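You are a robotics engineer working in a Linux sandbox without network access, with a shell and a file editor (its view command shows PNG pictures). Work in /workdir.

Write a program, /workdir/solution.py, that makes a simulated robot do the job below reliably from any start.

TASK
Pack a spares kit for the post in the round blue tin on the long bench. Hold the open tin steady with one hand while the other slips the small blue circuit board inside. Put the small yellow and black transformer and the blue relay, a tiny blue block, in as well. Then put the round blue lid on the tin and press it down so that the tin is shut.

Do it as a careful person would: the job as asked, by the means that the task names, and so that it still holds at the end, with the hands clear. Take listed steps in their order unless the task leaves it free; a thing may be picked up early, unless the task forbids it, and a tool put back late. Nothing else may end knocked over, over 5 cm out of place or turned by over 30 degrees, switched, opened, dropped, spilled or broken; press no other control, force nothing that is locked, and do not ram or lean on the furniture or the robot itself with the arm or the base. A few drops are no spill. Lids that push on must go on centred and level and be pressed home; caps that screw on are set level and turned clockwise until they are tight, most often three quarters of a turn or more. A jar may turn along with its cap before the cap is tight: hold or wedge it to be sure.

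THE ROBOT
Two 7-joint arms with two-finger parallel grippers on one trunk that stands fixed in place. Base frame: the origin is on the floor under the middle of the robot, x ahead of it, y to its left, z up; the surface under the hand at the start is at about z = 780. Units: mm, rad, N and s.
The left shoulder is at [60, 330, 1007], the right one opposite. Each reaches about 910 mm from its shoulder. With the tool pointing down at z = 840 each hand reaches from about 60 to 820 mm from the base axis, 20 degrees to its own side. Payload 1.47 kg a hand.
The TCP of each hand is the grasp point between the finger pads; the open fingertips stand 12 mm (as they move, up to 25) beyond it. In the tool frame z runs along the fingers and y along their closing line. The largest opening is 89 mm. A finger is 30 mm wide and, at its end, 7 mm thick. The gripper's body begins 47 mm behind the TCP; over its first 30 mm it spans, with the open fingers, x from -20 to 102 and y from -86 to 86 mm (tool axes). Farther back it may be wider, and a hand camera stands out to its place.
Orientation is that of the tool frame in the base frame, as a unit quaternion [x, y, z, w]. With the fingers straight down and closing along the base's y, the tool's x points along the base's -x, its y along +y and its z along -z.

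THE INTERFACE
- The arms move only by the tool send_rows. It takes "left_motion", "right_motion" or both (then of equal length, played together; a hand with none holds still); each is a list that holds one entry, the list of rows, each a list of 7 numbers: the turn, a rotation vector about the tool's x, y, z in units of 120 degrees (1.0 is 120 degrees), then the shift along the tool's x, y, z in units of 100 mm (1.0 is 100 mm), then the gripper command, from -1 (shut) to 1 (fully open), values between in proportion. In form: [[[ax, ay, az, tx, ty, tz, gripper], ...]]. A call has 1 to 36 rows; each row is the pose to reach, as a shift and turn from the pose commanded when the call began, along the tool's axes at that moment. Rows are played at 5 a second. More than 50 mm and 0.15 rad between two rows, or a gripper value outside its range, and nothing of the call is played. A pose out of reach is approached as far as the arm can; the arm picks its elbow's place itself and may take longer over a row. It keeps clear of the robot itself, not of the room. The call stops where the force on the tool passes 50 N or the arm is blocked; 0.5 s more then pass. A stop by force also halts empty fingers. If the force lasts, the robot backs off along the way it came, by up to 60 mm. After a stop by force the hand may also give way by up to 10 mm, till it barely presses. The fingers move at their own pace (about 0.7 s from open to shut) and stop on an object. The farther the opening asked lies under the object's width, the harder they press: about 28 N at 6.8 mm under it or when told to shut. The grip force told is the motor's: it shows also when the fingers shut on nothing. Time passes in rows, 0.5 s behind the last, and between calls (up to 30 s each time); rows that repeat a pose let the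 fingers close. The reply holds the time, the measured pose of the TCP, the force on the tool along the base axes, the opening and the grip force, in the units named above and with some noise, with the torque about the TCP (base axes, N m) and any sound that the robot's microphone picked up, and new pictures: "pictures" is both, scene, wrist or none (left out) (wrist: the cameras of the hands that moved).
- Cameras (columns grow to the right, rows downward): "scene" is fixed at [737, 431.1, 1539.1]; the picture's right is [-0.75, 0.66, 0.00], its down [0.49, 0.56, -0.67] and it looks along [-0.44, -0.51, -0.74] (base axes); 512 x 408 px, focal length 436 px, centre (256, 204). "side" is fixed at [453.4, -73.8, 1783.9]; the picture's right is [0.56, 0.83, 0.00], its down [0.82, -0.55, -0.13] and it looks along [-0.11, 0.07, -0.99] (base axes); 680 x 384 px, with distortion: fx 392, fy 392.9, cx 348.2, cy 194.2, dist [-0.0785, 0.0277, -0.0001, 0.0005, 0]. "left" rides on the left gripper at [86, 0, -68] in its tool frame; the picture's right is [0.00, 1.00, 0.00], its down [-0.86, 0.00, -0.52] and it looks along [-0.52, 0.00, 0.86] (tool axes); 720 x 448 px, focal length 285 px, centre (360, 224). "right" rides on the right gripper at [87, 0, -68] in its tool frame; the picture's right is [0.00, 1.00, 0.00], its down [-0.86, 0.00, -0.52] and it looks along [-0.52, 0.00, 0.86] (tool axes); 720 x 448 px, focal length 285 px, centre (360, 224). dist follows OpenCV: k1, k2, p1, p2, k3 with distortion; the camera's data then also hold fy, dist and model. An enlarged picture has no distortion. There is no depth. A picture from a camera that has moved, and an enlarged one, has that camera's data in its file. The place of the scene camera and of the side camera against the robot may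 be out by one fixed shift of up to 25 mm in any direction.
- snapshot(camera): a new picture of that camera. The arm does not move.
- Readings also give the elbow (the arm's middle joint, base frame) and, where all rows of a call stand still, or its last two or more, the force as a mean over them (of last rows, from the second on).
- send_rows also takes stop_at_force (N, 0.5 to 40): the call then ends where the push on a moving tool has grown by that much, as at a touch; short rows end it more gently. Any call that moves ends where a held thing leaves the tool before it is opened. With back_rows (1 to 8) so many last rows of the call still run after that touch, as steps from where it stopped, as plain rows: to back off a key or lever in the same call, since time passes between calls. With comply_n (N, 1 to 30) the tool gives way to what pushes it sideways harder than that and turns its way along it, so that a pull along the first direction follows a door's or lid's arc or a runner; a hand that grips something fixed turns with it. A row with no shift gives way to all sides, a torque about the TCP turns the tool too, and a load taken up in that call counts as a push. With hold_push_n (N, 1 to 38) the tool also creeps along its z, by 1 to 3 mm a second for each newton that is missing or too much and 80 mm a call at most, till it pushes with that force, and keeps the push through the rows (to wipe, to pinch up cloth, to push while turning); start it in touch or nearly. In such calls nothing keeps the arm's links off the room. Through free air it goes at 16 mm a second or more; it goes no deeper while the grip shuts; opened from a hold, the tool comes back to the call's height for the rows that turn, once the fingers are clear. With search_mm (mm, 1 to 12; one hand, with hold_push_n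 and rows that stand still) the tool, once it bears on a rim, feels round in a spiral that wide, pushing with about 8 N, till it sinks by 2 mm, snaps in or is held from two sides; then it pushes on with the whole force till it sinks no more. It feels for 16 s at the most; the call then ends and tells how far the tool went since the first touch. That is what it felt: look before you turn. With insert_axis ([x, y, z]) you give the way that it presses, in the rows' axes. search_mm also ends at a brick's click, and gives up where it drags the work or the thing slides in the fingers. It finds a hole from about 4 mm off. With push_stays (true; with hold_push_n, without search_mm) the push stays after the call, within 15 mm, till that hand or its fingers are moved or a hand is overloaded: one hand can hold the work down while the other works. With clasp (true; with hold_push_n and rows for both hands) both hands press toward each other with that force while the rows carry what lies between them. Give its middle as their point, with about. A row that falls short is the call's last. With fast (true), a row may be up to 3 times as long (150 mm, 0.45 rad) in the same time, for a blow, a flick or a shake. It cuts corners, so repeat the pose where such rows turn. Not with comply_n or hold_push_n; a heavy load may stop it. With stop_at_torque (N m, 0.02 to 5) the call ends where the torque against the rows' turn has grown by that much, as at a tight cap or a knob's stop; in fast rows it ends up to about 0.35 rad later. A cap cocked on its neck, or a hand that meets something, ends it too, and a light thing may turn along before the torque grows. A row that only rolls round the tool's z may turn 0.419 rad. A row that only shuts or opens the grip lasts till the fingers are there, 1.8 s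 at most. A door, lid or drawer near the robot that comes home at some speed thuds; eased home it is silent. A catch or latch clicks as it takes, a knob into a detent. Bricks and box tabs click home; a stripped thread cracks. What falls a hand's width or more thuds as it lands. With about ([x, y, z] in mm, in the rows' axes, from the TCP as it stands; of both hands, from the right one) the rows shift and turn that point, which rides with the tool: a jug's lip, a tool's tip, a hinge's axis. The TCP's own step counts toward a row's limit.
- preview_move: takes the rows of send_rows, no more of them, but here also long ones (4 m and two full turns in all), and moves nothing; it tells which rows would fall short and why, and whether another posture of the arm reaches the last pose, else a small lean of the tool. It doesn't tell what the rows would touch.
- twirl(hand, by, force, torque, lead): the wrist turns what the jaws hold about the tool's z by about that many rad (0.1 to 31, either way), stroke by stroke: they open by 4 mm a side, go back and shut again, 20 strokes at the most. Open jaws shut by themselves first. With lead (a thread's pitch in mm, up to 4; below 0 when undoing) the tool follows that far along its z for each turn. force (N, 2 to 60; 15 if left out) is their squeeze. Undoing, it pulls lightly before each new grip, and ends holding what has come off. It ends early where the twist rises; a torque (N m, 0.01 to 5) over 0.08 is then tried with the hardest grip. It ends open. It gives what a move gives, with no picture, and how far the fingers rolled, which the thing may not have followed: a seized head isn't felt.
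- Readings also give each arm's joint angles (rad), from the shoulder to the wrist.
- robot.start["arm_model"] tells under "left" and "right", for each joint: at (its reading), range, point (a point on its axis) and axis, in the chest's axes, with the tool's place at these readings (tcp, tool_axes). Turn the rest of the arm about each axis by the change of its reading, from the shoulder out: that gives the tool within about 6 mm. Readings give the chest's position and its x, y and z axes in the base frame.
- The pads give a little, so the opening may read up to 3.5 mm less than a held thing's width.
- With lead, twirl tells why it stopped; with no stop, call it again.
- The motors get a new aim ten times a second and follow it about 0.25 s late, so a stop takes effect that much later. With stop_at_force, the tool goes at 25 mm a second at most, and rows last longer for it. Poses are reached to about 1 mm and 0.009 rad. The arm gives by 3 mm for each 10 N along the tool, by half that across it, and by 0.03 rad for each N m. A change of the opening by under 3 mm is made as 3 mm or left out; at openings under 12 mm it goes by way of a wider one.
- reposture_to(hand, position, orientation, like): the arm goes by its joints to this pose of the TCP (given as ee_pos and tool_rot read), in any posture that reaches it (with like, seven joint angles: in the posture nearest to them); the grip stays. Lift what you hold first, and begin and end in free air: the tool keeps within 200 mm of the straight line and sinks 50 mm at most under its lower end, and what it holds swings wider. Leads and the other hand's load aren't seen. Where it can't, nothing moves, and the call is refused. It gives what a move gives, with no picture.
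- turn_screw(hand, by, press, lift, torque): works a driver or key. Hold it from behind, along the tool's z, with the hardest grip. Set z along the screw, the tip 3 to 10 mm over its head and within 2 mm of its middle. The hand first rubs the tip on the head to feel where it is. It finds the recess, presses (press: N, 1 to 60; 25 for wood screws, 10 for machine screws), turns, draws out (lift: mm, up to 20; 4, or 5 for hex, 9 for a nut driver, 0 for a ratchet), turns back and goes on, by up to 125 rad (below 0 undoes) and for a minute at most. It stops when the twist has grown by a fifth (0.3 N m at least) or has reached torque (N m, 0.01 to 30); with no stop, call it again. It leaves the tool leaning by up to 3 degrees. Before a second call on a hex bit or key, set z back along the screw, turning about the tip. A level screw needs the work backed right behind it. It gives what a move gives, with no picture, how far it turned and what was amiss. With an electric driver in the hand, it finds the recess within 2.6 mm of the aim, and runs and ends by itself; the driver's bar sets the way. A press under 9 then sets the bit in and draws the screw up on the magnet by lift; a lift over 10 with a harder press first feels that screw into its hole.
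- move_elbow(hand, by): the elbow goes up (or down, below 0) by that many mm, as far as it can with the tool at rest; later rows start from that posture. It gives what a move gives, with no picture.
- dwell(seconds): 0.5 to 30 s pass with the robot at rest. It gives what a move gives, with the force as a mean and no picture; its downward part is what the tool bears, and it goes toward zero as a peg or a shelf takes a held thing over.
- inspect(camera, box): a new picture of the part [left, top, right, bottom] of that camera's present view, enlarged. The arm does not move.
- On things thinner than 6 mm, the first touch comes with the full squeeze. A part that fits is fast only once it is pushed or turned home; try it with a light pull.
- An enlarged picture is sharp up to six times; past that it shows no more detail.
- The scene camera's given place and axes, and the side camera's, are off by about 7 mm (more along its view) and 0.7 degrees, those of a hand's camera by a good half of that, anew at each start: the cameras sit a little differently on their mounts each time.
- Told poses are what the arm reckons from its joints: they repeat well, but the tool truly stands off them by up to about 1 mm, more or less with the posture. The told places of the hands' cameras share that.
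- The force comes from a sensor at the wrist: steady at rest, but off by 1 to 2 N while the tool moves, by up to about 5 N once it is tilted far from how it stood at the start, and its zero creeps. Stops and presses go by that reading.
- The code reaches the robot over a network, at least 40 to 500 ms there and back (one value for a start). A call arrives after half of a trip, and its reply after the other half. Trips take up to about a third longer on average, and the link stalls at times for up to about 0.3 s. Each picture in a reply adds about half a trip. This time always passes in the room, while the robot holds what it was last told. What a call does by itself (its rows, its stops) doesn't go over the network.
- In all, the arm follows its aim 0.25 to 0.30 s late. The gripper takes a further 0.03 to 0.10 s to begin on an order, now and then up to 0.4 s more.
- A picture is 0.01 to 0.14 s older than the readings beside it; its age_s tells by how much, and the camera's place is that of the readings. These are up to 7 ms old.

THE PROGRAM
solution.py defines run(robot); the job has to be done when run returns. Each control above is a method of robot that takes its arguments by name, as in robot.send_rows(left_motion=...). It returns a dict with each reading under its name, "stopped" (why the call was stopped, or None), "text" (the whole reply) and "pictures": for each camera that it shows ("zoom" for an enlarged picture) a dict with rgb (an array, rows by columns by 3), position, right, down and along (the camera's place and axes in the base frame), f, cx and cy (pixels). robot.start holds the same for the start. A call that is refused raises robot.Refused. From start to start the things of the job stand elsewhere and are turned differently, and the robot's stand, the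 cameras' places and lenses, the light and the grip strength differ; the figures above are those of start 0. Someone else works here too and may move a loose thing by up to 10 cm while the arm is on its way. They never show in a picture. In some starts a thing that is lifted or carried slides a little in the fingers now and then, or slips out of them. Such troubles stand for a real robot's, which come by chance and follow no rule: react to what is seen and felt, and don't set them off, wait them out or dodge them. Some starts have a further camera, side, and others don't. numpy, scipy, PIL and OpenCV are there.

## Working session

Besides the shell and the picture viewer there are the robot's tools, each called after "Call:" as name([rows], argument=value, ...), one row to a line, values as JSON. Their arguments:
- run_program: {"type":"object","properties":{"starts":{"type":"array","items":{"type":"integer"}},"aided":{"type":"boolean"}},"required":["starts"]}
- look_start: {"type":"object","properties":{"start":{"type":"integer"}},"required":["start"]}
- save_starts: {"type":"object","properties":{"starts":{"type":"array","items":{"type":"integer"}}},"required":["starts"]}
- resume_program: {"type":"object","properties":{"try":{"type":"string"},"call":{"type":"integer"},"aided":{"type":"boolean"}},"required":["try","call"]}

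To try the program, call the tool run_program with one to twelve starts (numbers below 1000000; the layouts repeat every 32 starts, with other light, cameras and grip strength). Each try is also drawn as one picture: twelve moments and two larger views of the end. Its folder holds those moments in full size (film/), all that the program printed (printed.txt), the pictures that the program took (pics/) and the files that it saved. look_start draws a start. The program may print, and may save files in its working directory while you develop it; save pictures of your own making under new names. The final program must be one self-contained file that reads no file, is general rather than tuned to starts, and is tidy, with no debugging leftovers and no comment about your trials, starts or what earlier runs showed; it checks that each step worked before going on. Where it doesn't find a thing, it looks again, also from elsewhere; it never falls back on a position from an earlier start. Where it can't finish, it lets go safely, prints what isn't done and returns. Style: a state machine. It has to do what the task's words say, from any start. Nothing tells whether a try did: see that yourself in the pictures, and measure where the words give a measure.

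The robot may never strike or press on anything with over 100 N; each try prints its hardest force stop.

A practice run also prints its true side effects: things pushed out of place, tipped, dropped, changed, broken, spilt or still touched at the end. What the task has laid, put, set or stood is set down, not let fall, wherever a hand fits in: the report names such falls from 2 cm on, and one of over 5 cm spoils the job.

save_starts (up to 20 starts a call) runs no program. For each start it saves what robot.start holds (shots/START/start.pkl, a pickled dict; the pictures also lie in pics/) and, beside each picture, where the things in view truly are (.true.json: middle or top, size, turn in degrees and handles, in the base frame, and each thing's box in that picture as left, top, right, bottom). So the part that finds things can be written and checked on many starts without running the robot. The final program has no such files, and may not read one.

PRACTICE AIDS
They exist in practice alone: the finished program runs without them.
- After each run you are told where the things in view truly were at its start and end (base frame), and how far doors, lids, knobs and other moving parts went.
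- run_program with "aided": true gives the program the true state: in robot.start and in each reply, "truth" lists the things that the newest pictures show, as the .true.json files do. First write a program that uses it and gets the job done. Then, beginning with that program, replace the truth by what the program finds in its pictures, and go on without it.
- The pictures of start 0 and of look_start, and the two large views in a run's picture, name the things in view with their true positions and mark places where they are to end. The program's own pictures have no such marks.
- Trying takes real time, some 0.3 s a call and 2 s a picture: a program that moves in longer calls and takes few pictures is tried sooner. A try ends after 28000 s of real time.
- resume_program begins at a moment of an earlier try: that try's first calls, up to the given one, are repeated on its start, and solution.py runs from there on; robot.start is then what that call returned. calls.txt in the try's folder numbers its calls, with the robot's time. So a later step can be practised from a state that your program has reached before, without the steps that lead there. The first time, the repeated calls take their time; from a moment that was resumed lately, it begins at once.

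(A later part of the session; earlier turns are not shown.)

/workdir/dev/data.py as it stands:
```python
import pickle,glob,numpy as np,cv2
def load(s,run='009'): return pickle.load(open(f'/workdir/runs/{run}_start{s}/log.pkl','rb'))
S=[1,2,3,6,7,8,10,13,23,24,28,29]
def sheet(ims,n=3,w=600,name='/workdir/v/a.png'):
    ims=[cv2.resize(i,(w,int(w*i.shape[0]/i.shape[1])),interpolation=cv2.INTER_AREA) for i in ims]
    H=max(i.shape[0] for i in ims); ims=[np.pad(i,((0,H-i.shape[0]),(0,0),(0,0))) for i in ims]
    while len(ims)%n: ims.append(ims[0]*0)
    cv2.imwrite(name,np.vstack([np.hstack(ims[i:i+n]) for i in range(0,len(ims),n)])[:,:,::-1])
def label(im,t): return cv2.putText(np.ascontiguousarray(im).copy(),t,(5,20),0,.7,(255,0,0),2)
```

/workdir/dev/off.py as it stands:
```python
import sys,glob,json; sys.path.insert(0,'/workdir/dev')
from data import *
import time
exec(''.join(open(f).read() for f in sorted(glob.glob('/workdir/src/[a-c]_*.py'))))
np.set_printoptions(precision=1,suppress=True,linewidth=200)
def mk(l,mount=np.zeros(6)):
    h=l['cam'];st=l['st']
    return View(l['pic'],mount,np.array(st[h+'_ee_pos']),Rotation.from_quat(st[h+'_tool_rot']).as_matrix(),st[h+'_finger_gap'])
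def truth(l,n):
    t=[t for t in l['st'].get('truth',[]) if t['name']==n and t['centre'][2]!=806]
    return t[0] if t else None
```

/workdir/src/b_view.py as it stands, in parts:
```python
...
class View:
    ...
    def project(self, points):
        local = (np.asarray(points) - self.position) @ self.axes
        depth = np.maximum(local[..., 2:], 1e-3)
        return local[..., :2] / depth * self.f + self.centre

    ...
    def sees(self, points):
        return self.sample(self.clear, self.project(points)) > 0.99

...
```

View /workdir/v/a.png

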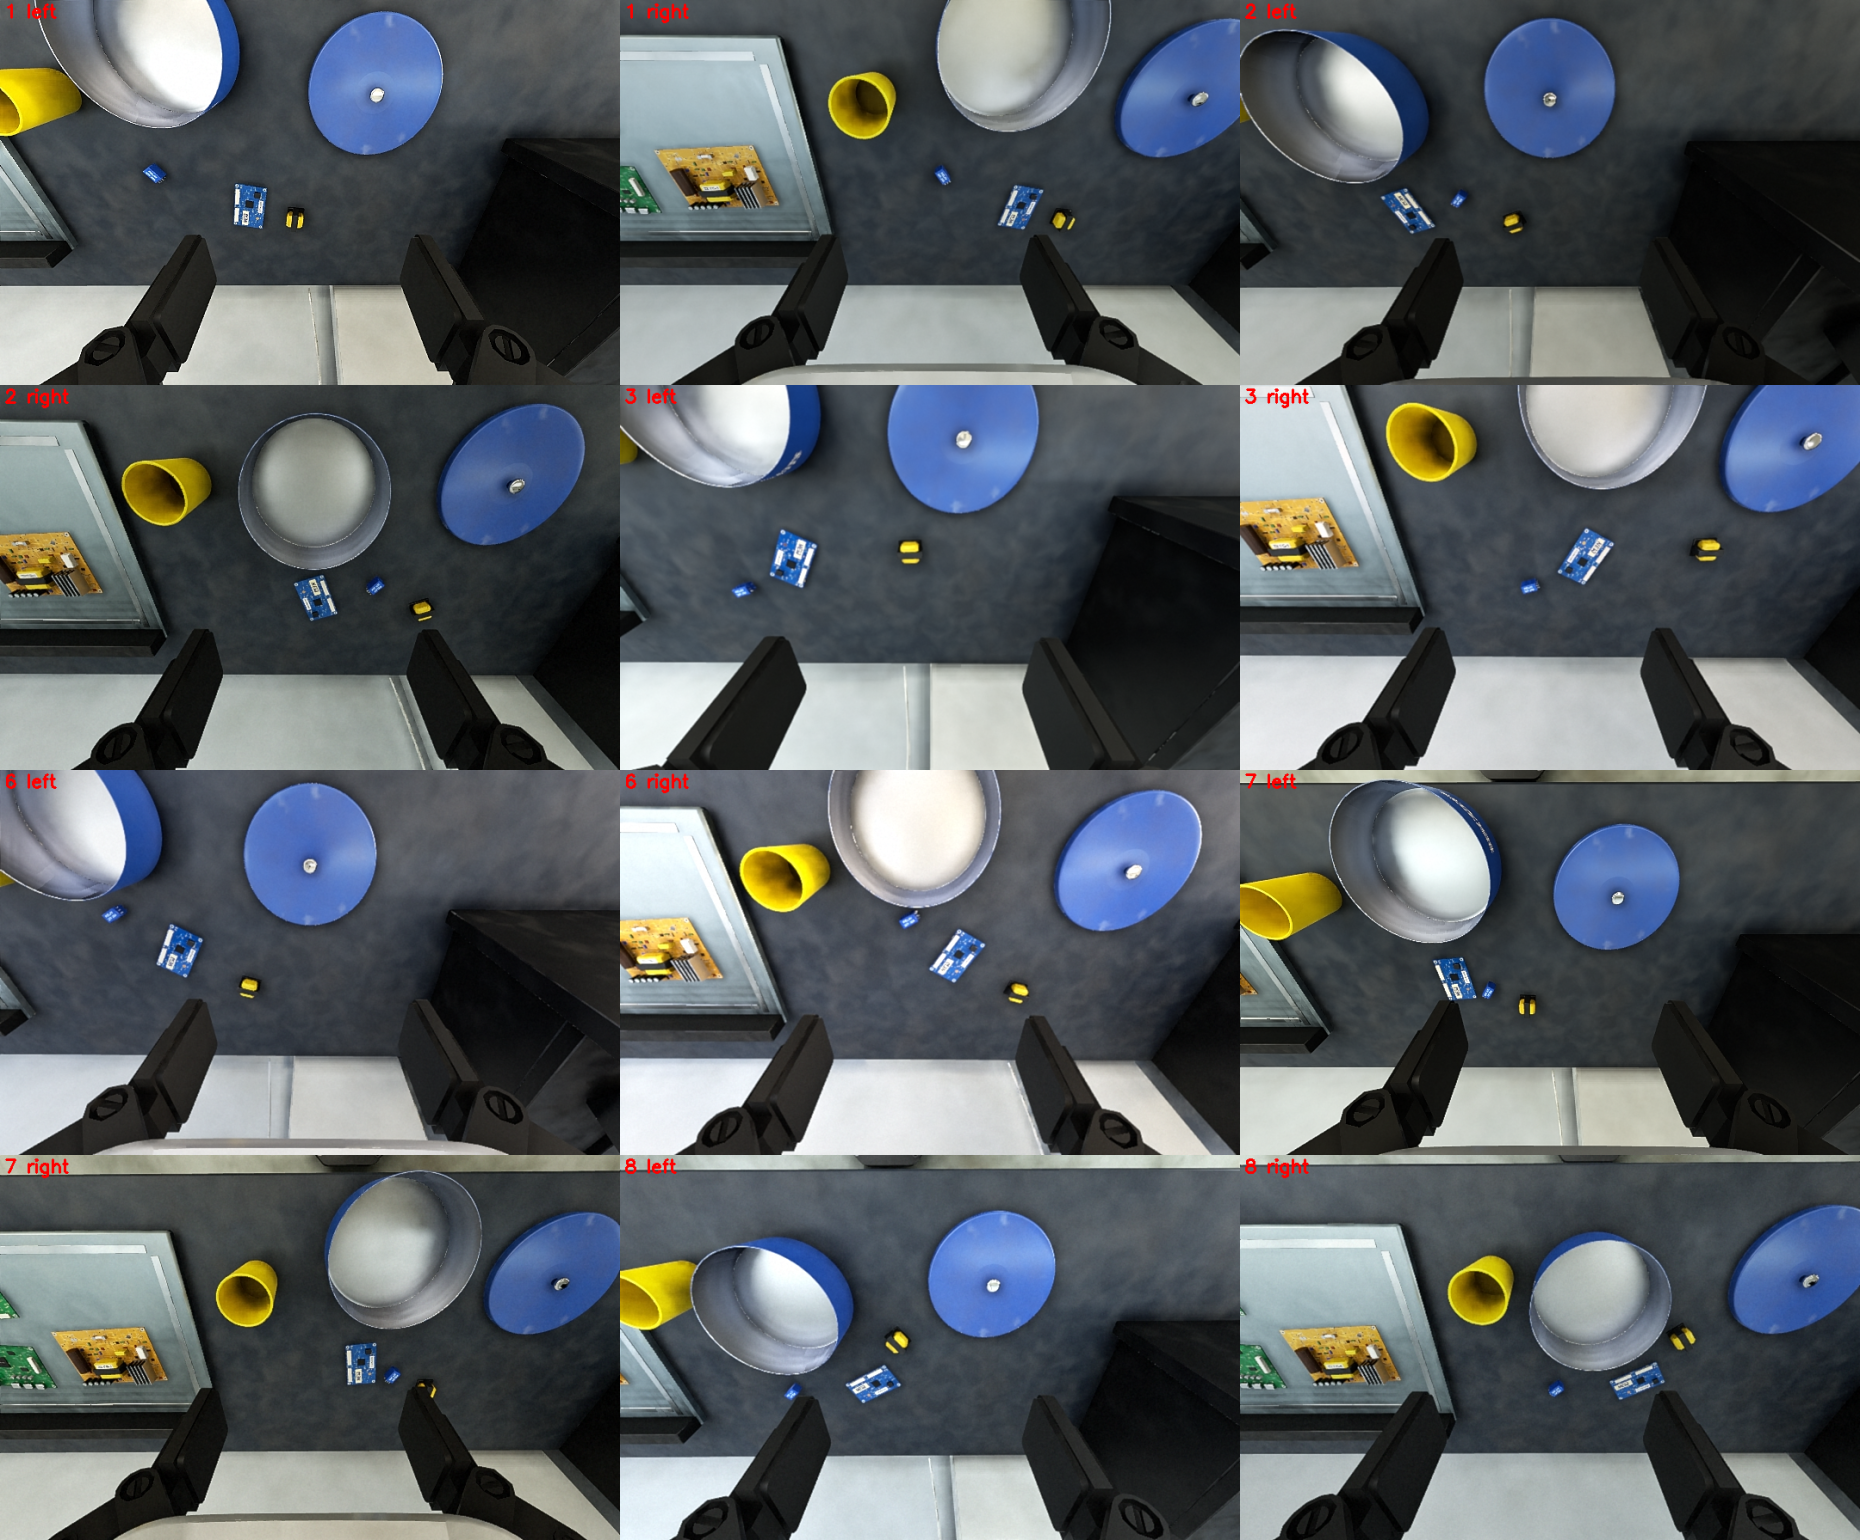

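View /workdir/v/b.png

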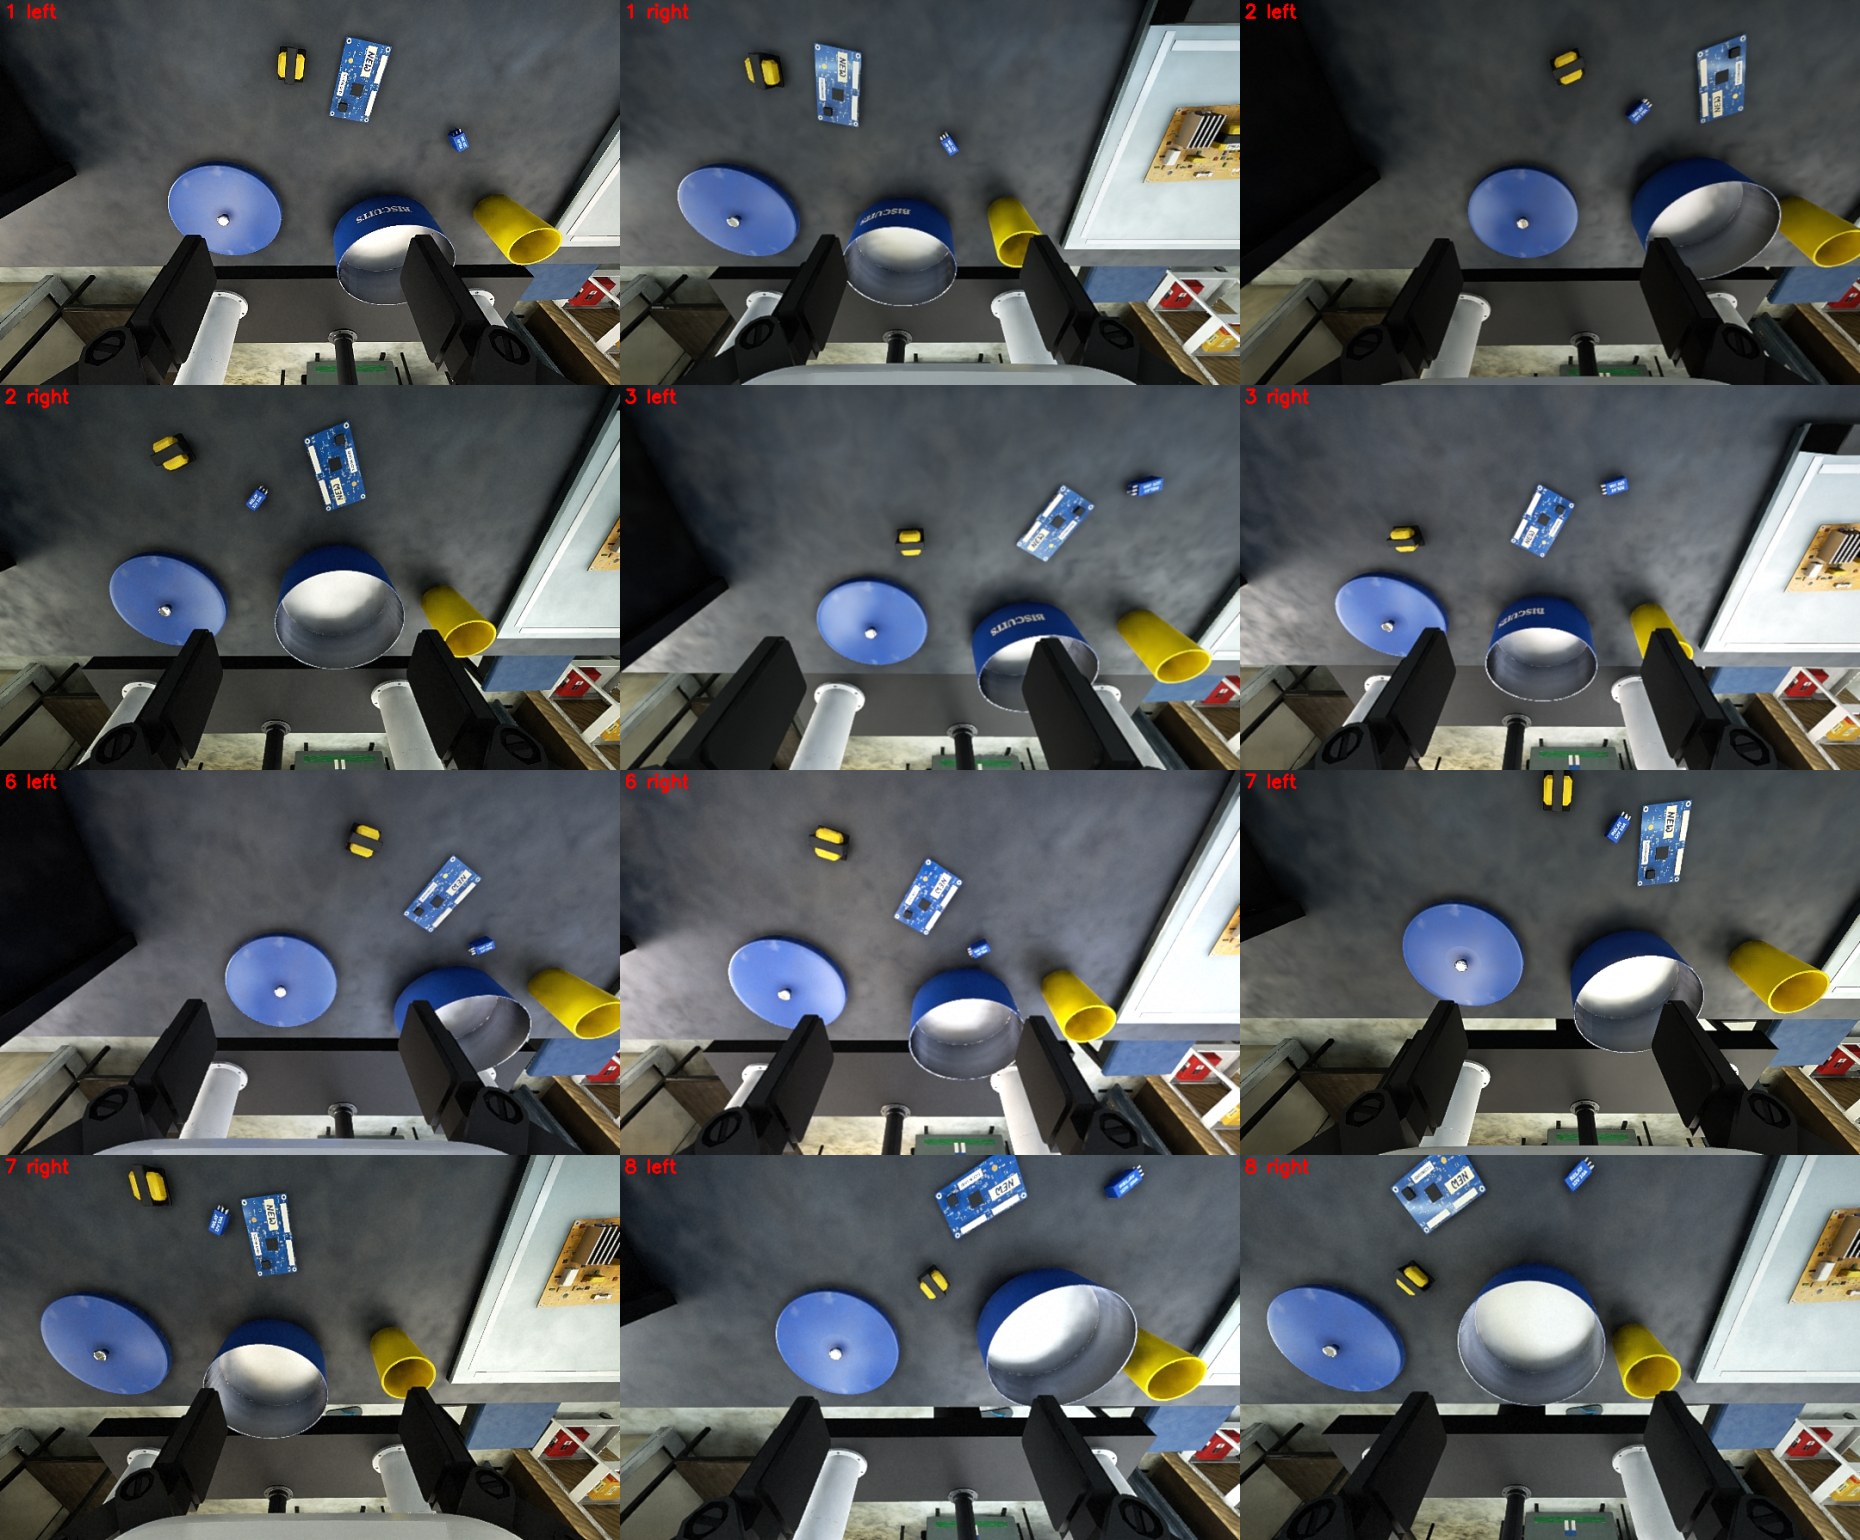

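```bash
cd /workdir/dev; cat > v2.py <<'E'
from off import *
import sys
M=pickle.load(open('mounts.pkl','rb'))
name=sys.argv[1]; half=float(sys.argv[2])
ims=[]
for s in S[:8]:
    for l in load(s):
        if l['tag'] in('nadir '+name,'hover '+name) or (l['tag'].startswith('hover') ):
            t=truth(l,name)
            if not t: continue
            v=mk(l,M[s,l['cam']]); c=np.array(t['centre'])
            if not v.sees(c[None])[0]: continue
            p=v.project(c); r=half*v.f/((c-v.position)@v.axes[:,2])
            k=150/r
            A=np.array([[k,0,150-k*p[0]],[0,k,150-k*p[1]]])
            im=cv2.warpAffine(l['pic']['rgb'],A,(300,300),flags=cv2.INTER_CUBIC)
            im=(255*(im/255.)**0.7).astype(np.uint8)
            ims.append(label(im,f"{s} {l['tag'][:9]}"))
sheet(ims[:24],6,300)
E
python v2.py transformer 36; cp ../v/a.png ../v/b.png; python v2.py 'timing board' 66;  cp ../v/a.png ../v/c.png; python v2.py relay 28
```

```text
(no output)
```

View /workdir/v/b.png

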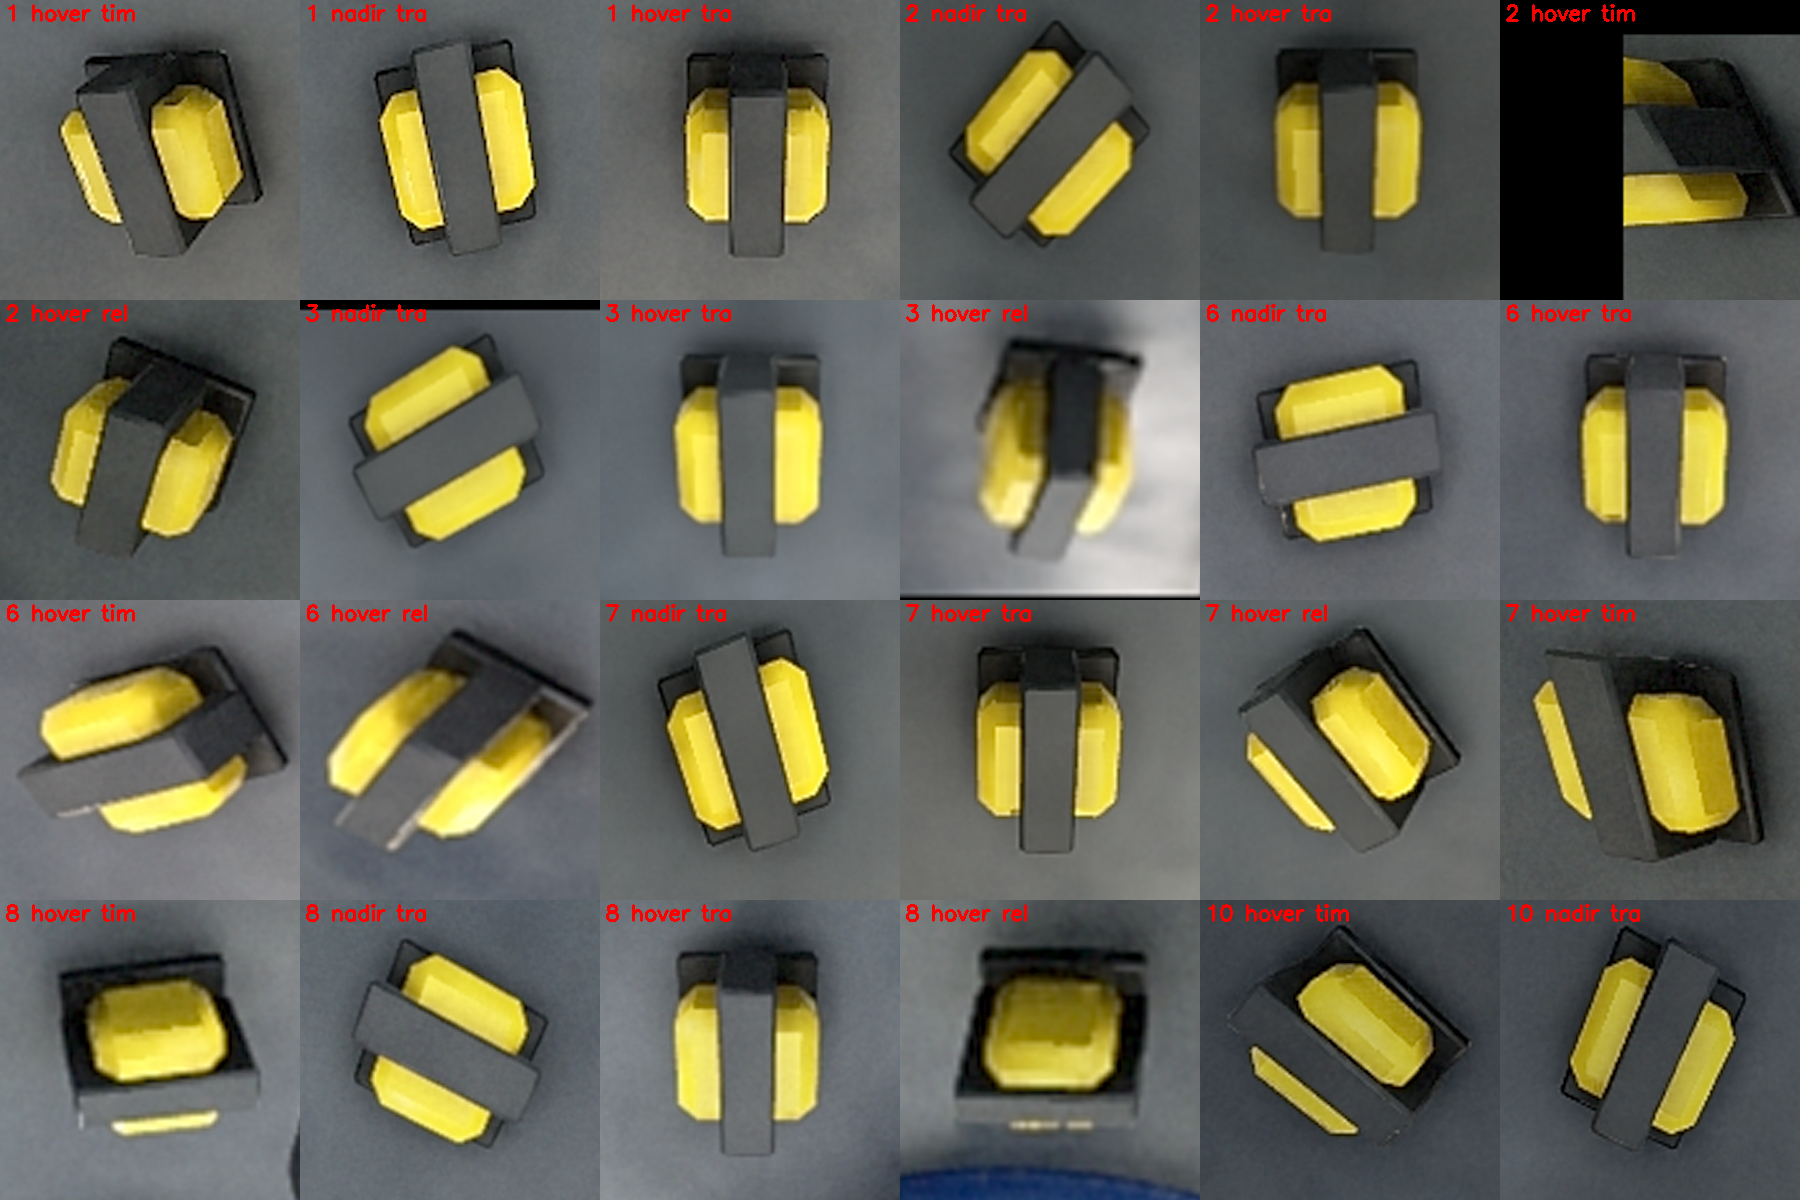

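View /workdir/v/c.png

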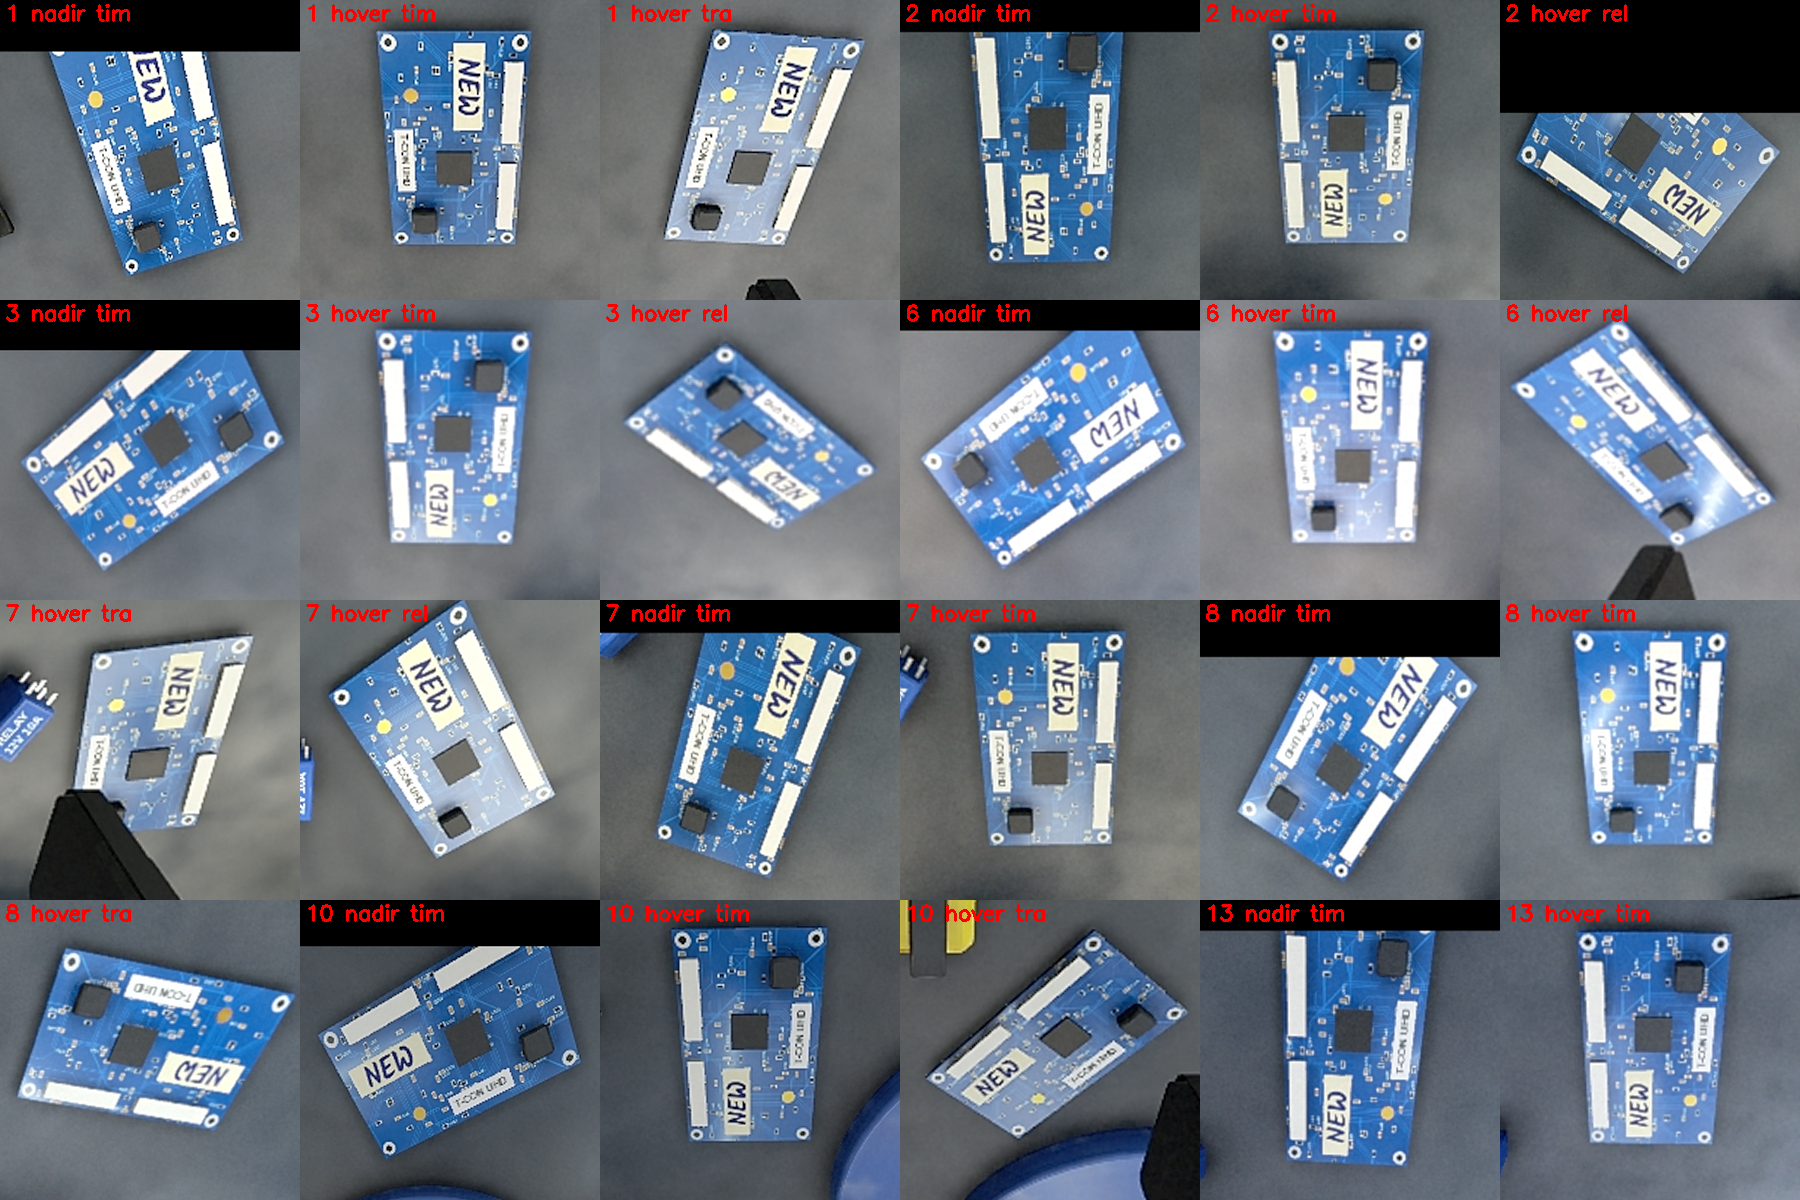

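View /workdir/v/a.png

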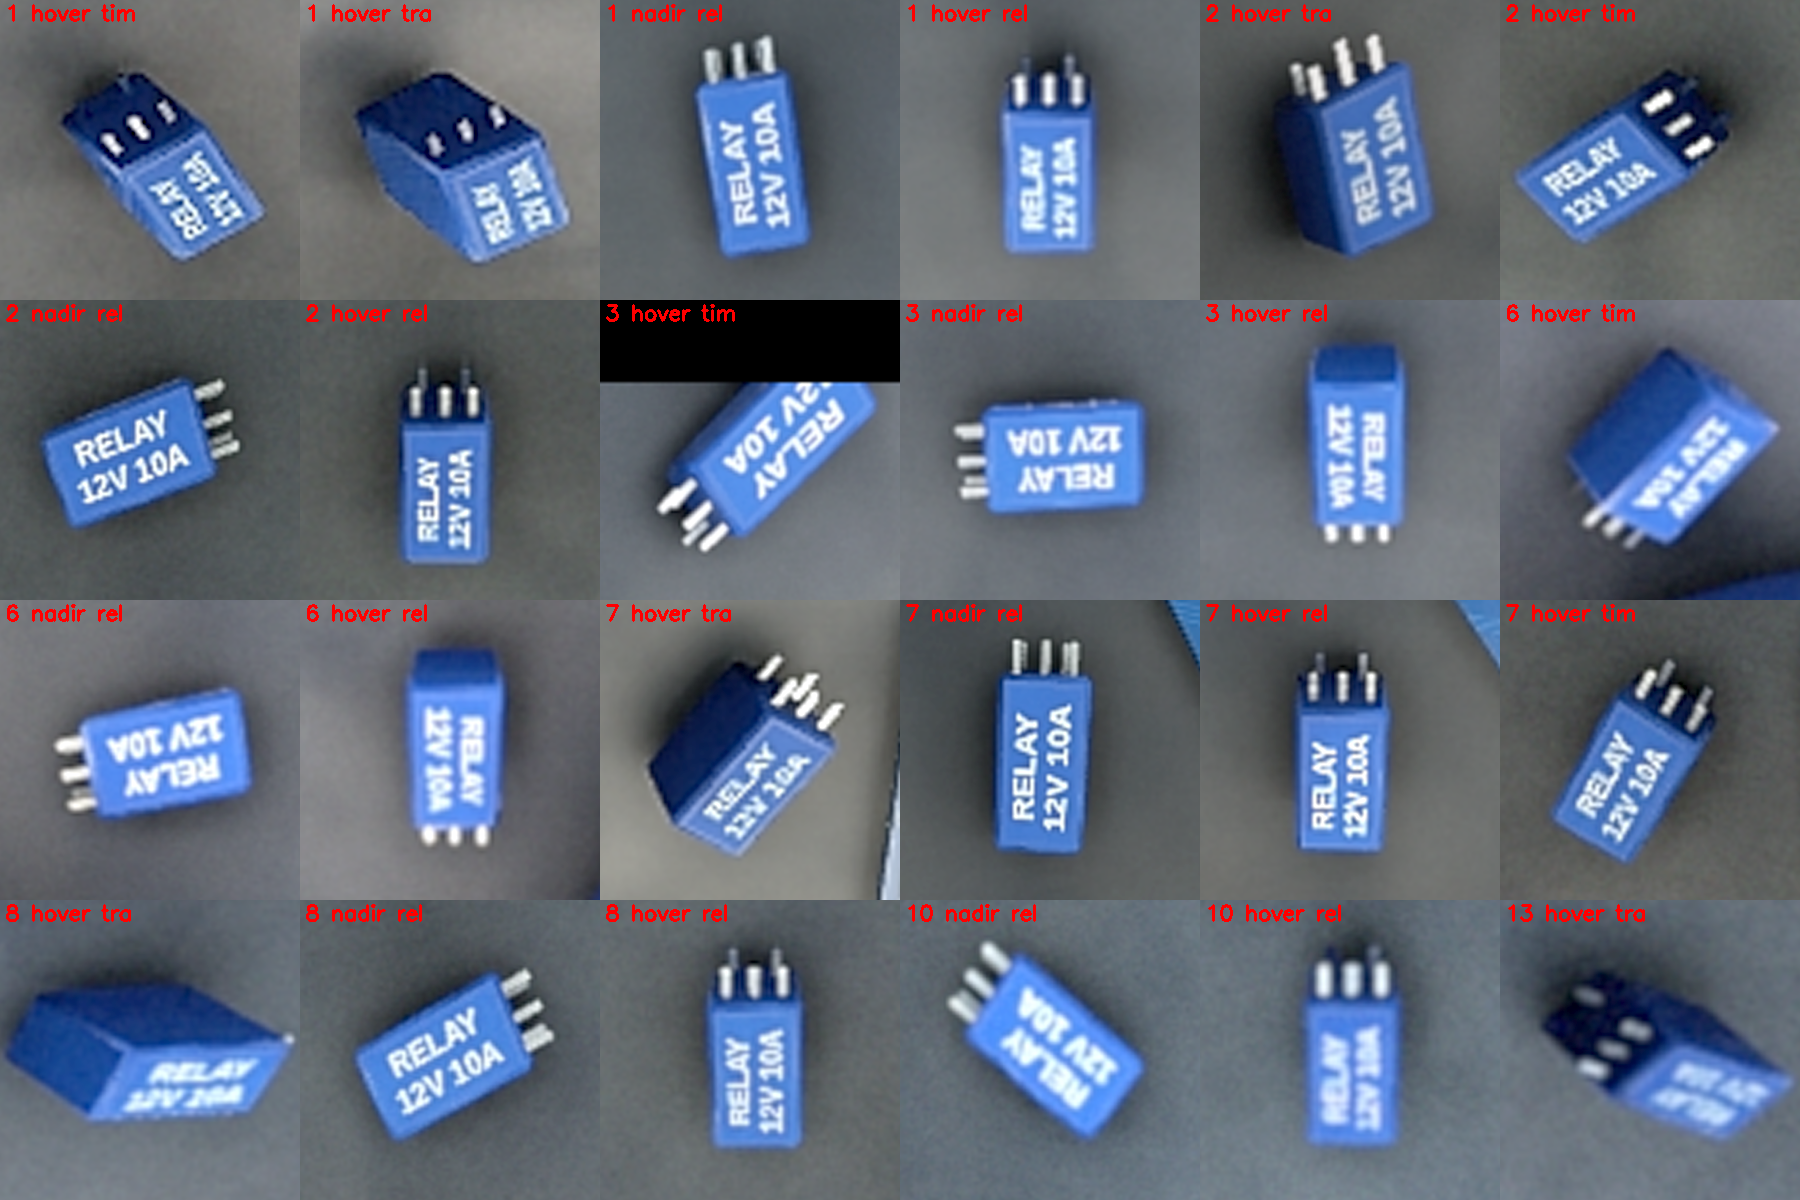

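```bash
cd /workdir/dev; cat > t2.py <<'E'
from off import *
M=pickle.load(open('mounts.pkl','rb'))
ims=[]
for s,tag,cam in [(7,'hover transformer',None),(6,'hover relay',None),(10,'nadir relay',None),(3,'B','left'),(2,'A','left'),(13,'nadir relay',None)]:
    for l in load(s):
        if l['tag']==tag and cam in(None,l['cam']):
            v=mk(l,M[s,l['cam']])
            g=lambda a:cv2.applyColorMap(np.clip(a*255,0,255).astype(np.uint8),cv2.COLORMAP_TURBO)[:,:,::-1]
            ims+=[l['pic']['rgb'],g((v.blue+.1)/.6),g((v.yellow+.1)/.6)]
sheet(ims,3,560)
E
python t2.py
```

```text
(no output)
```

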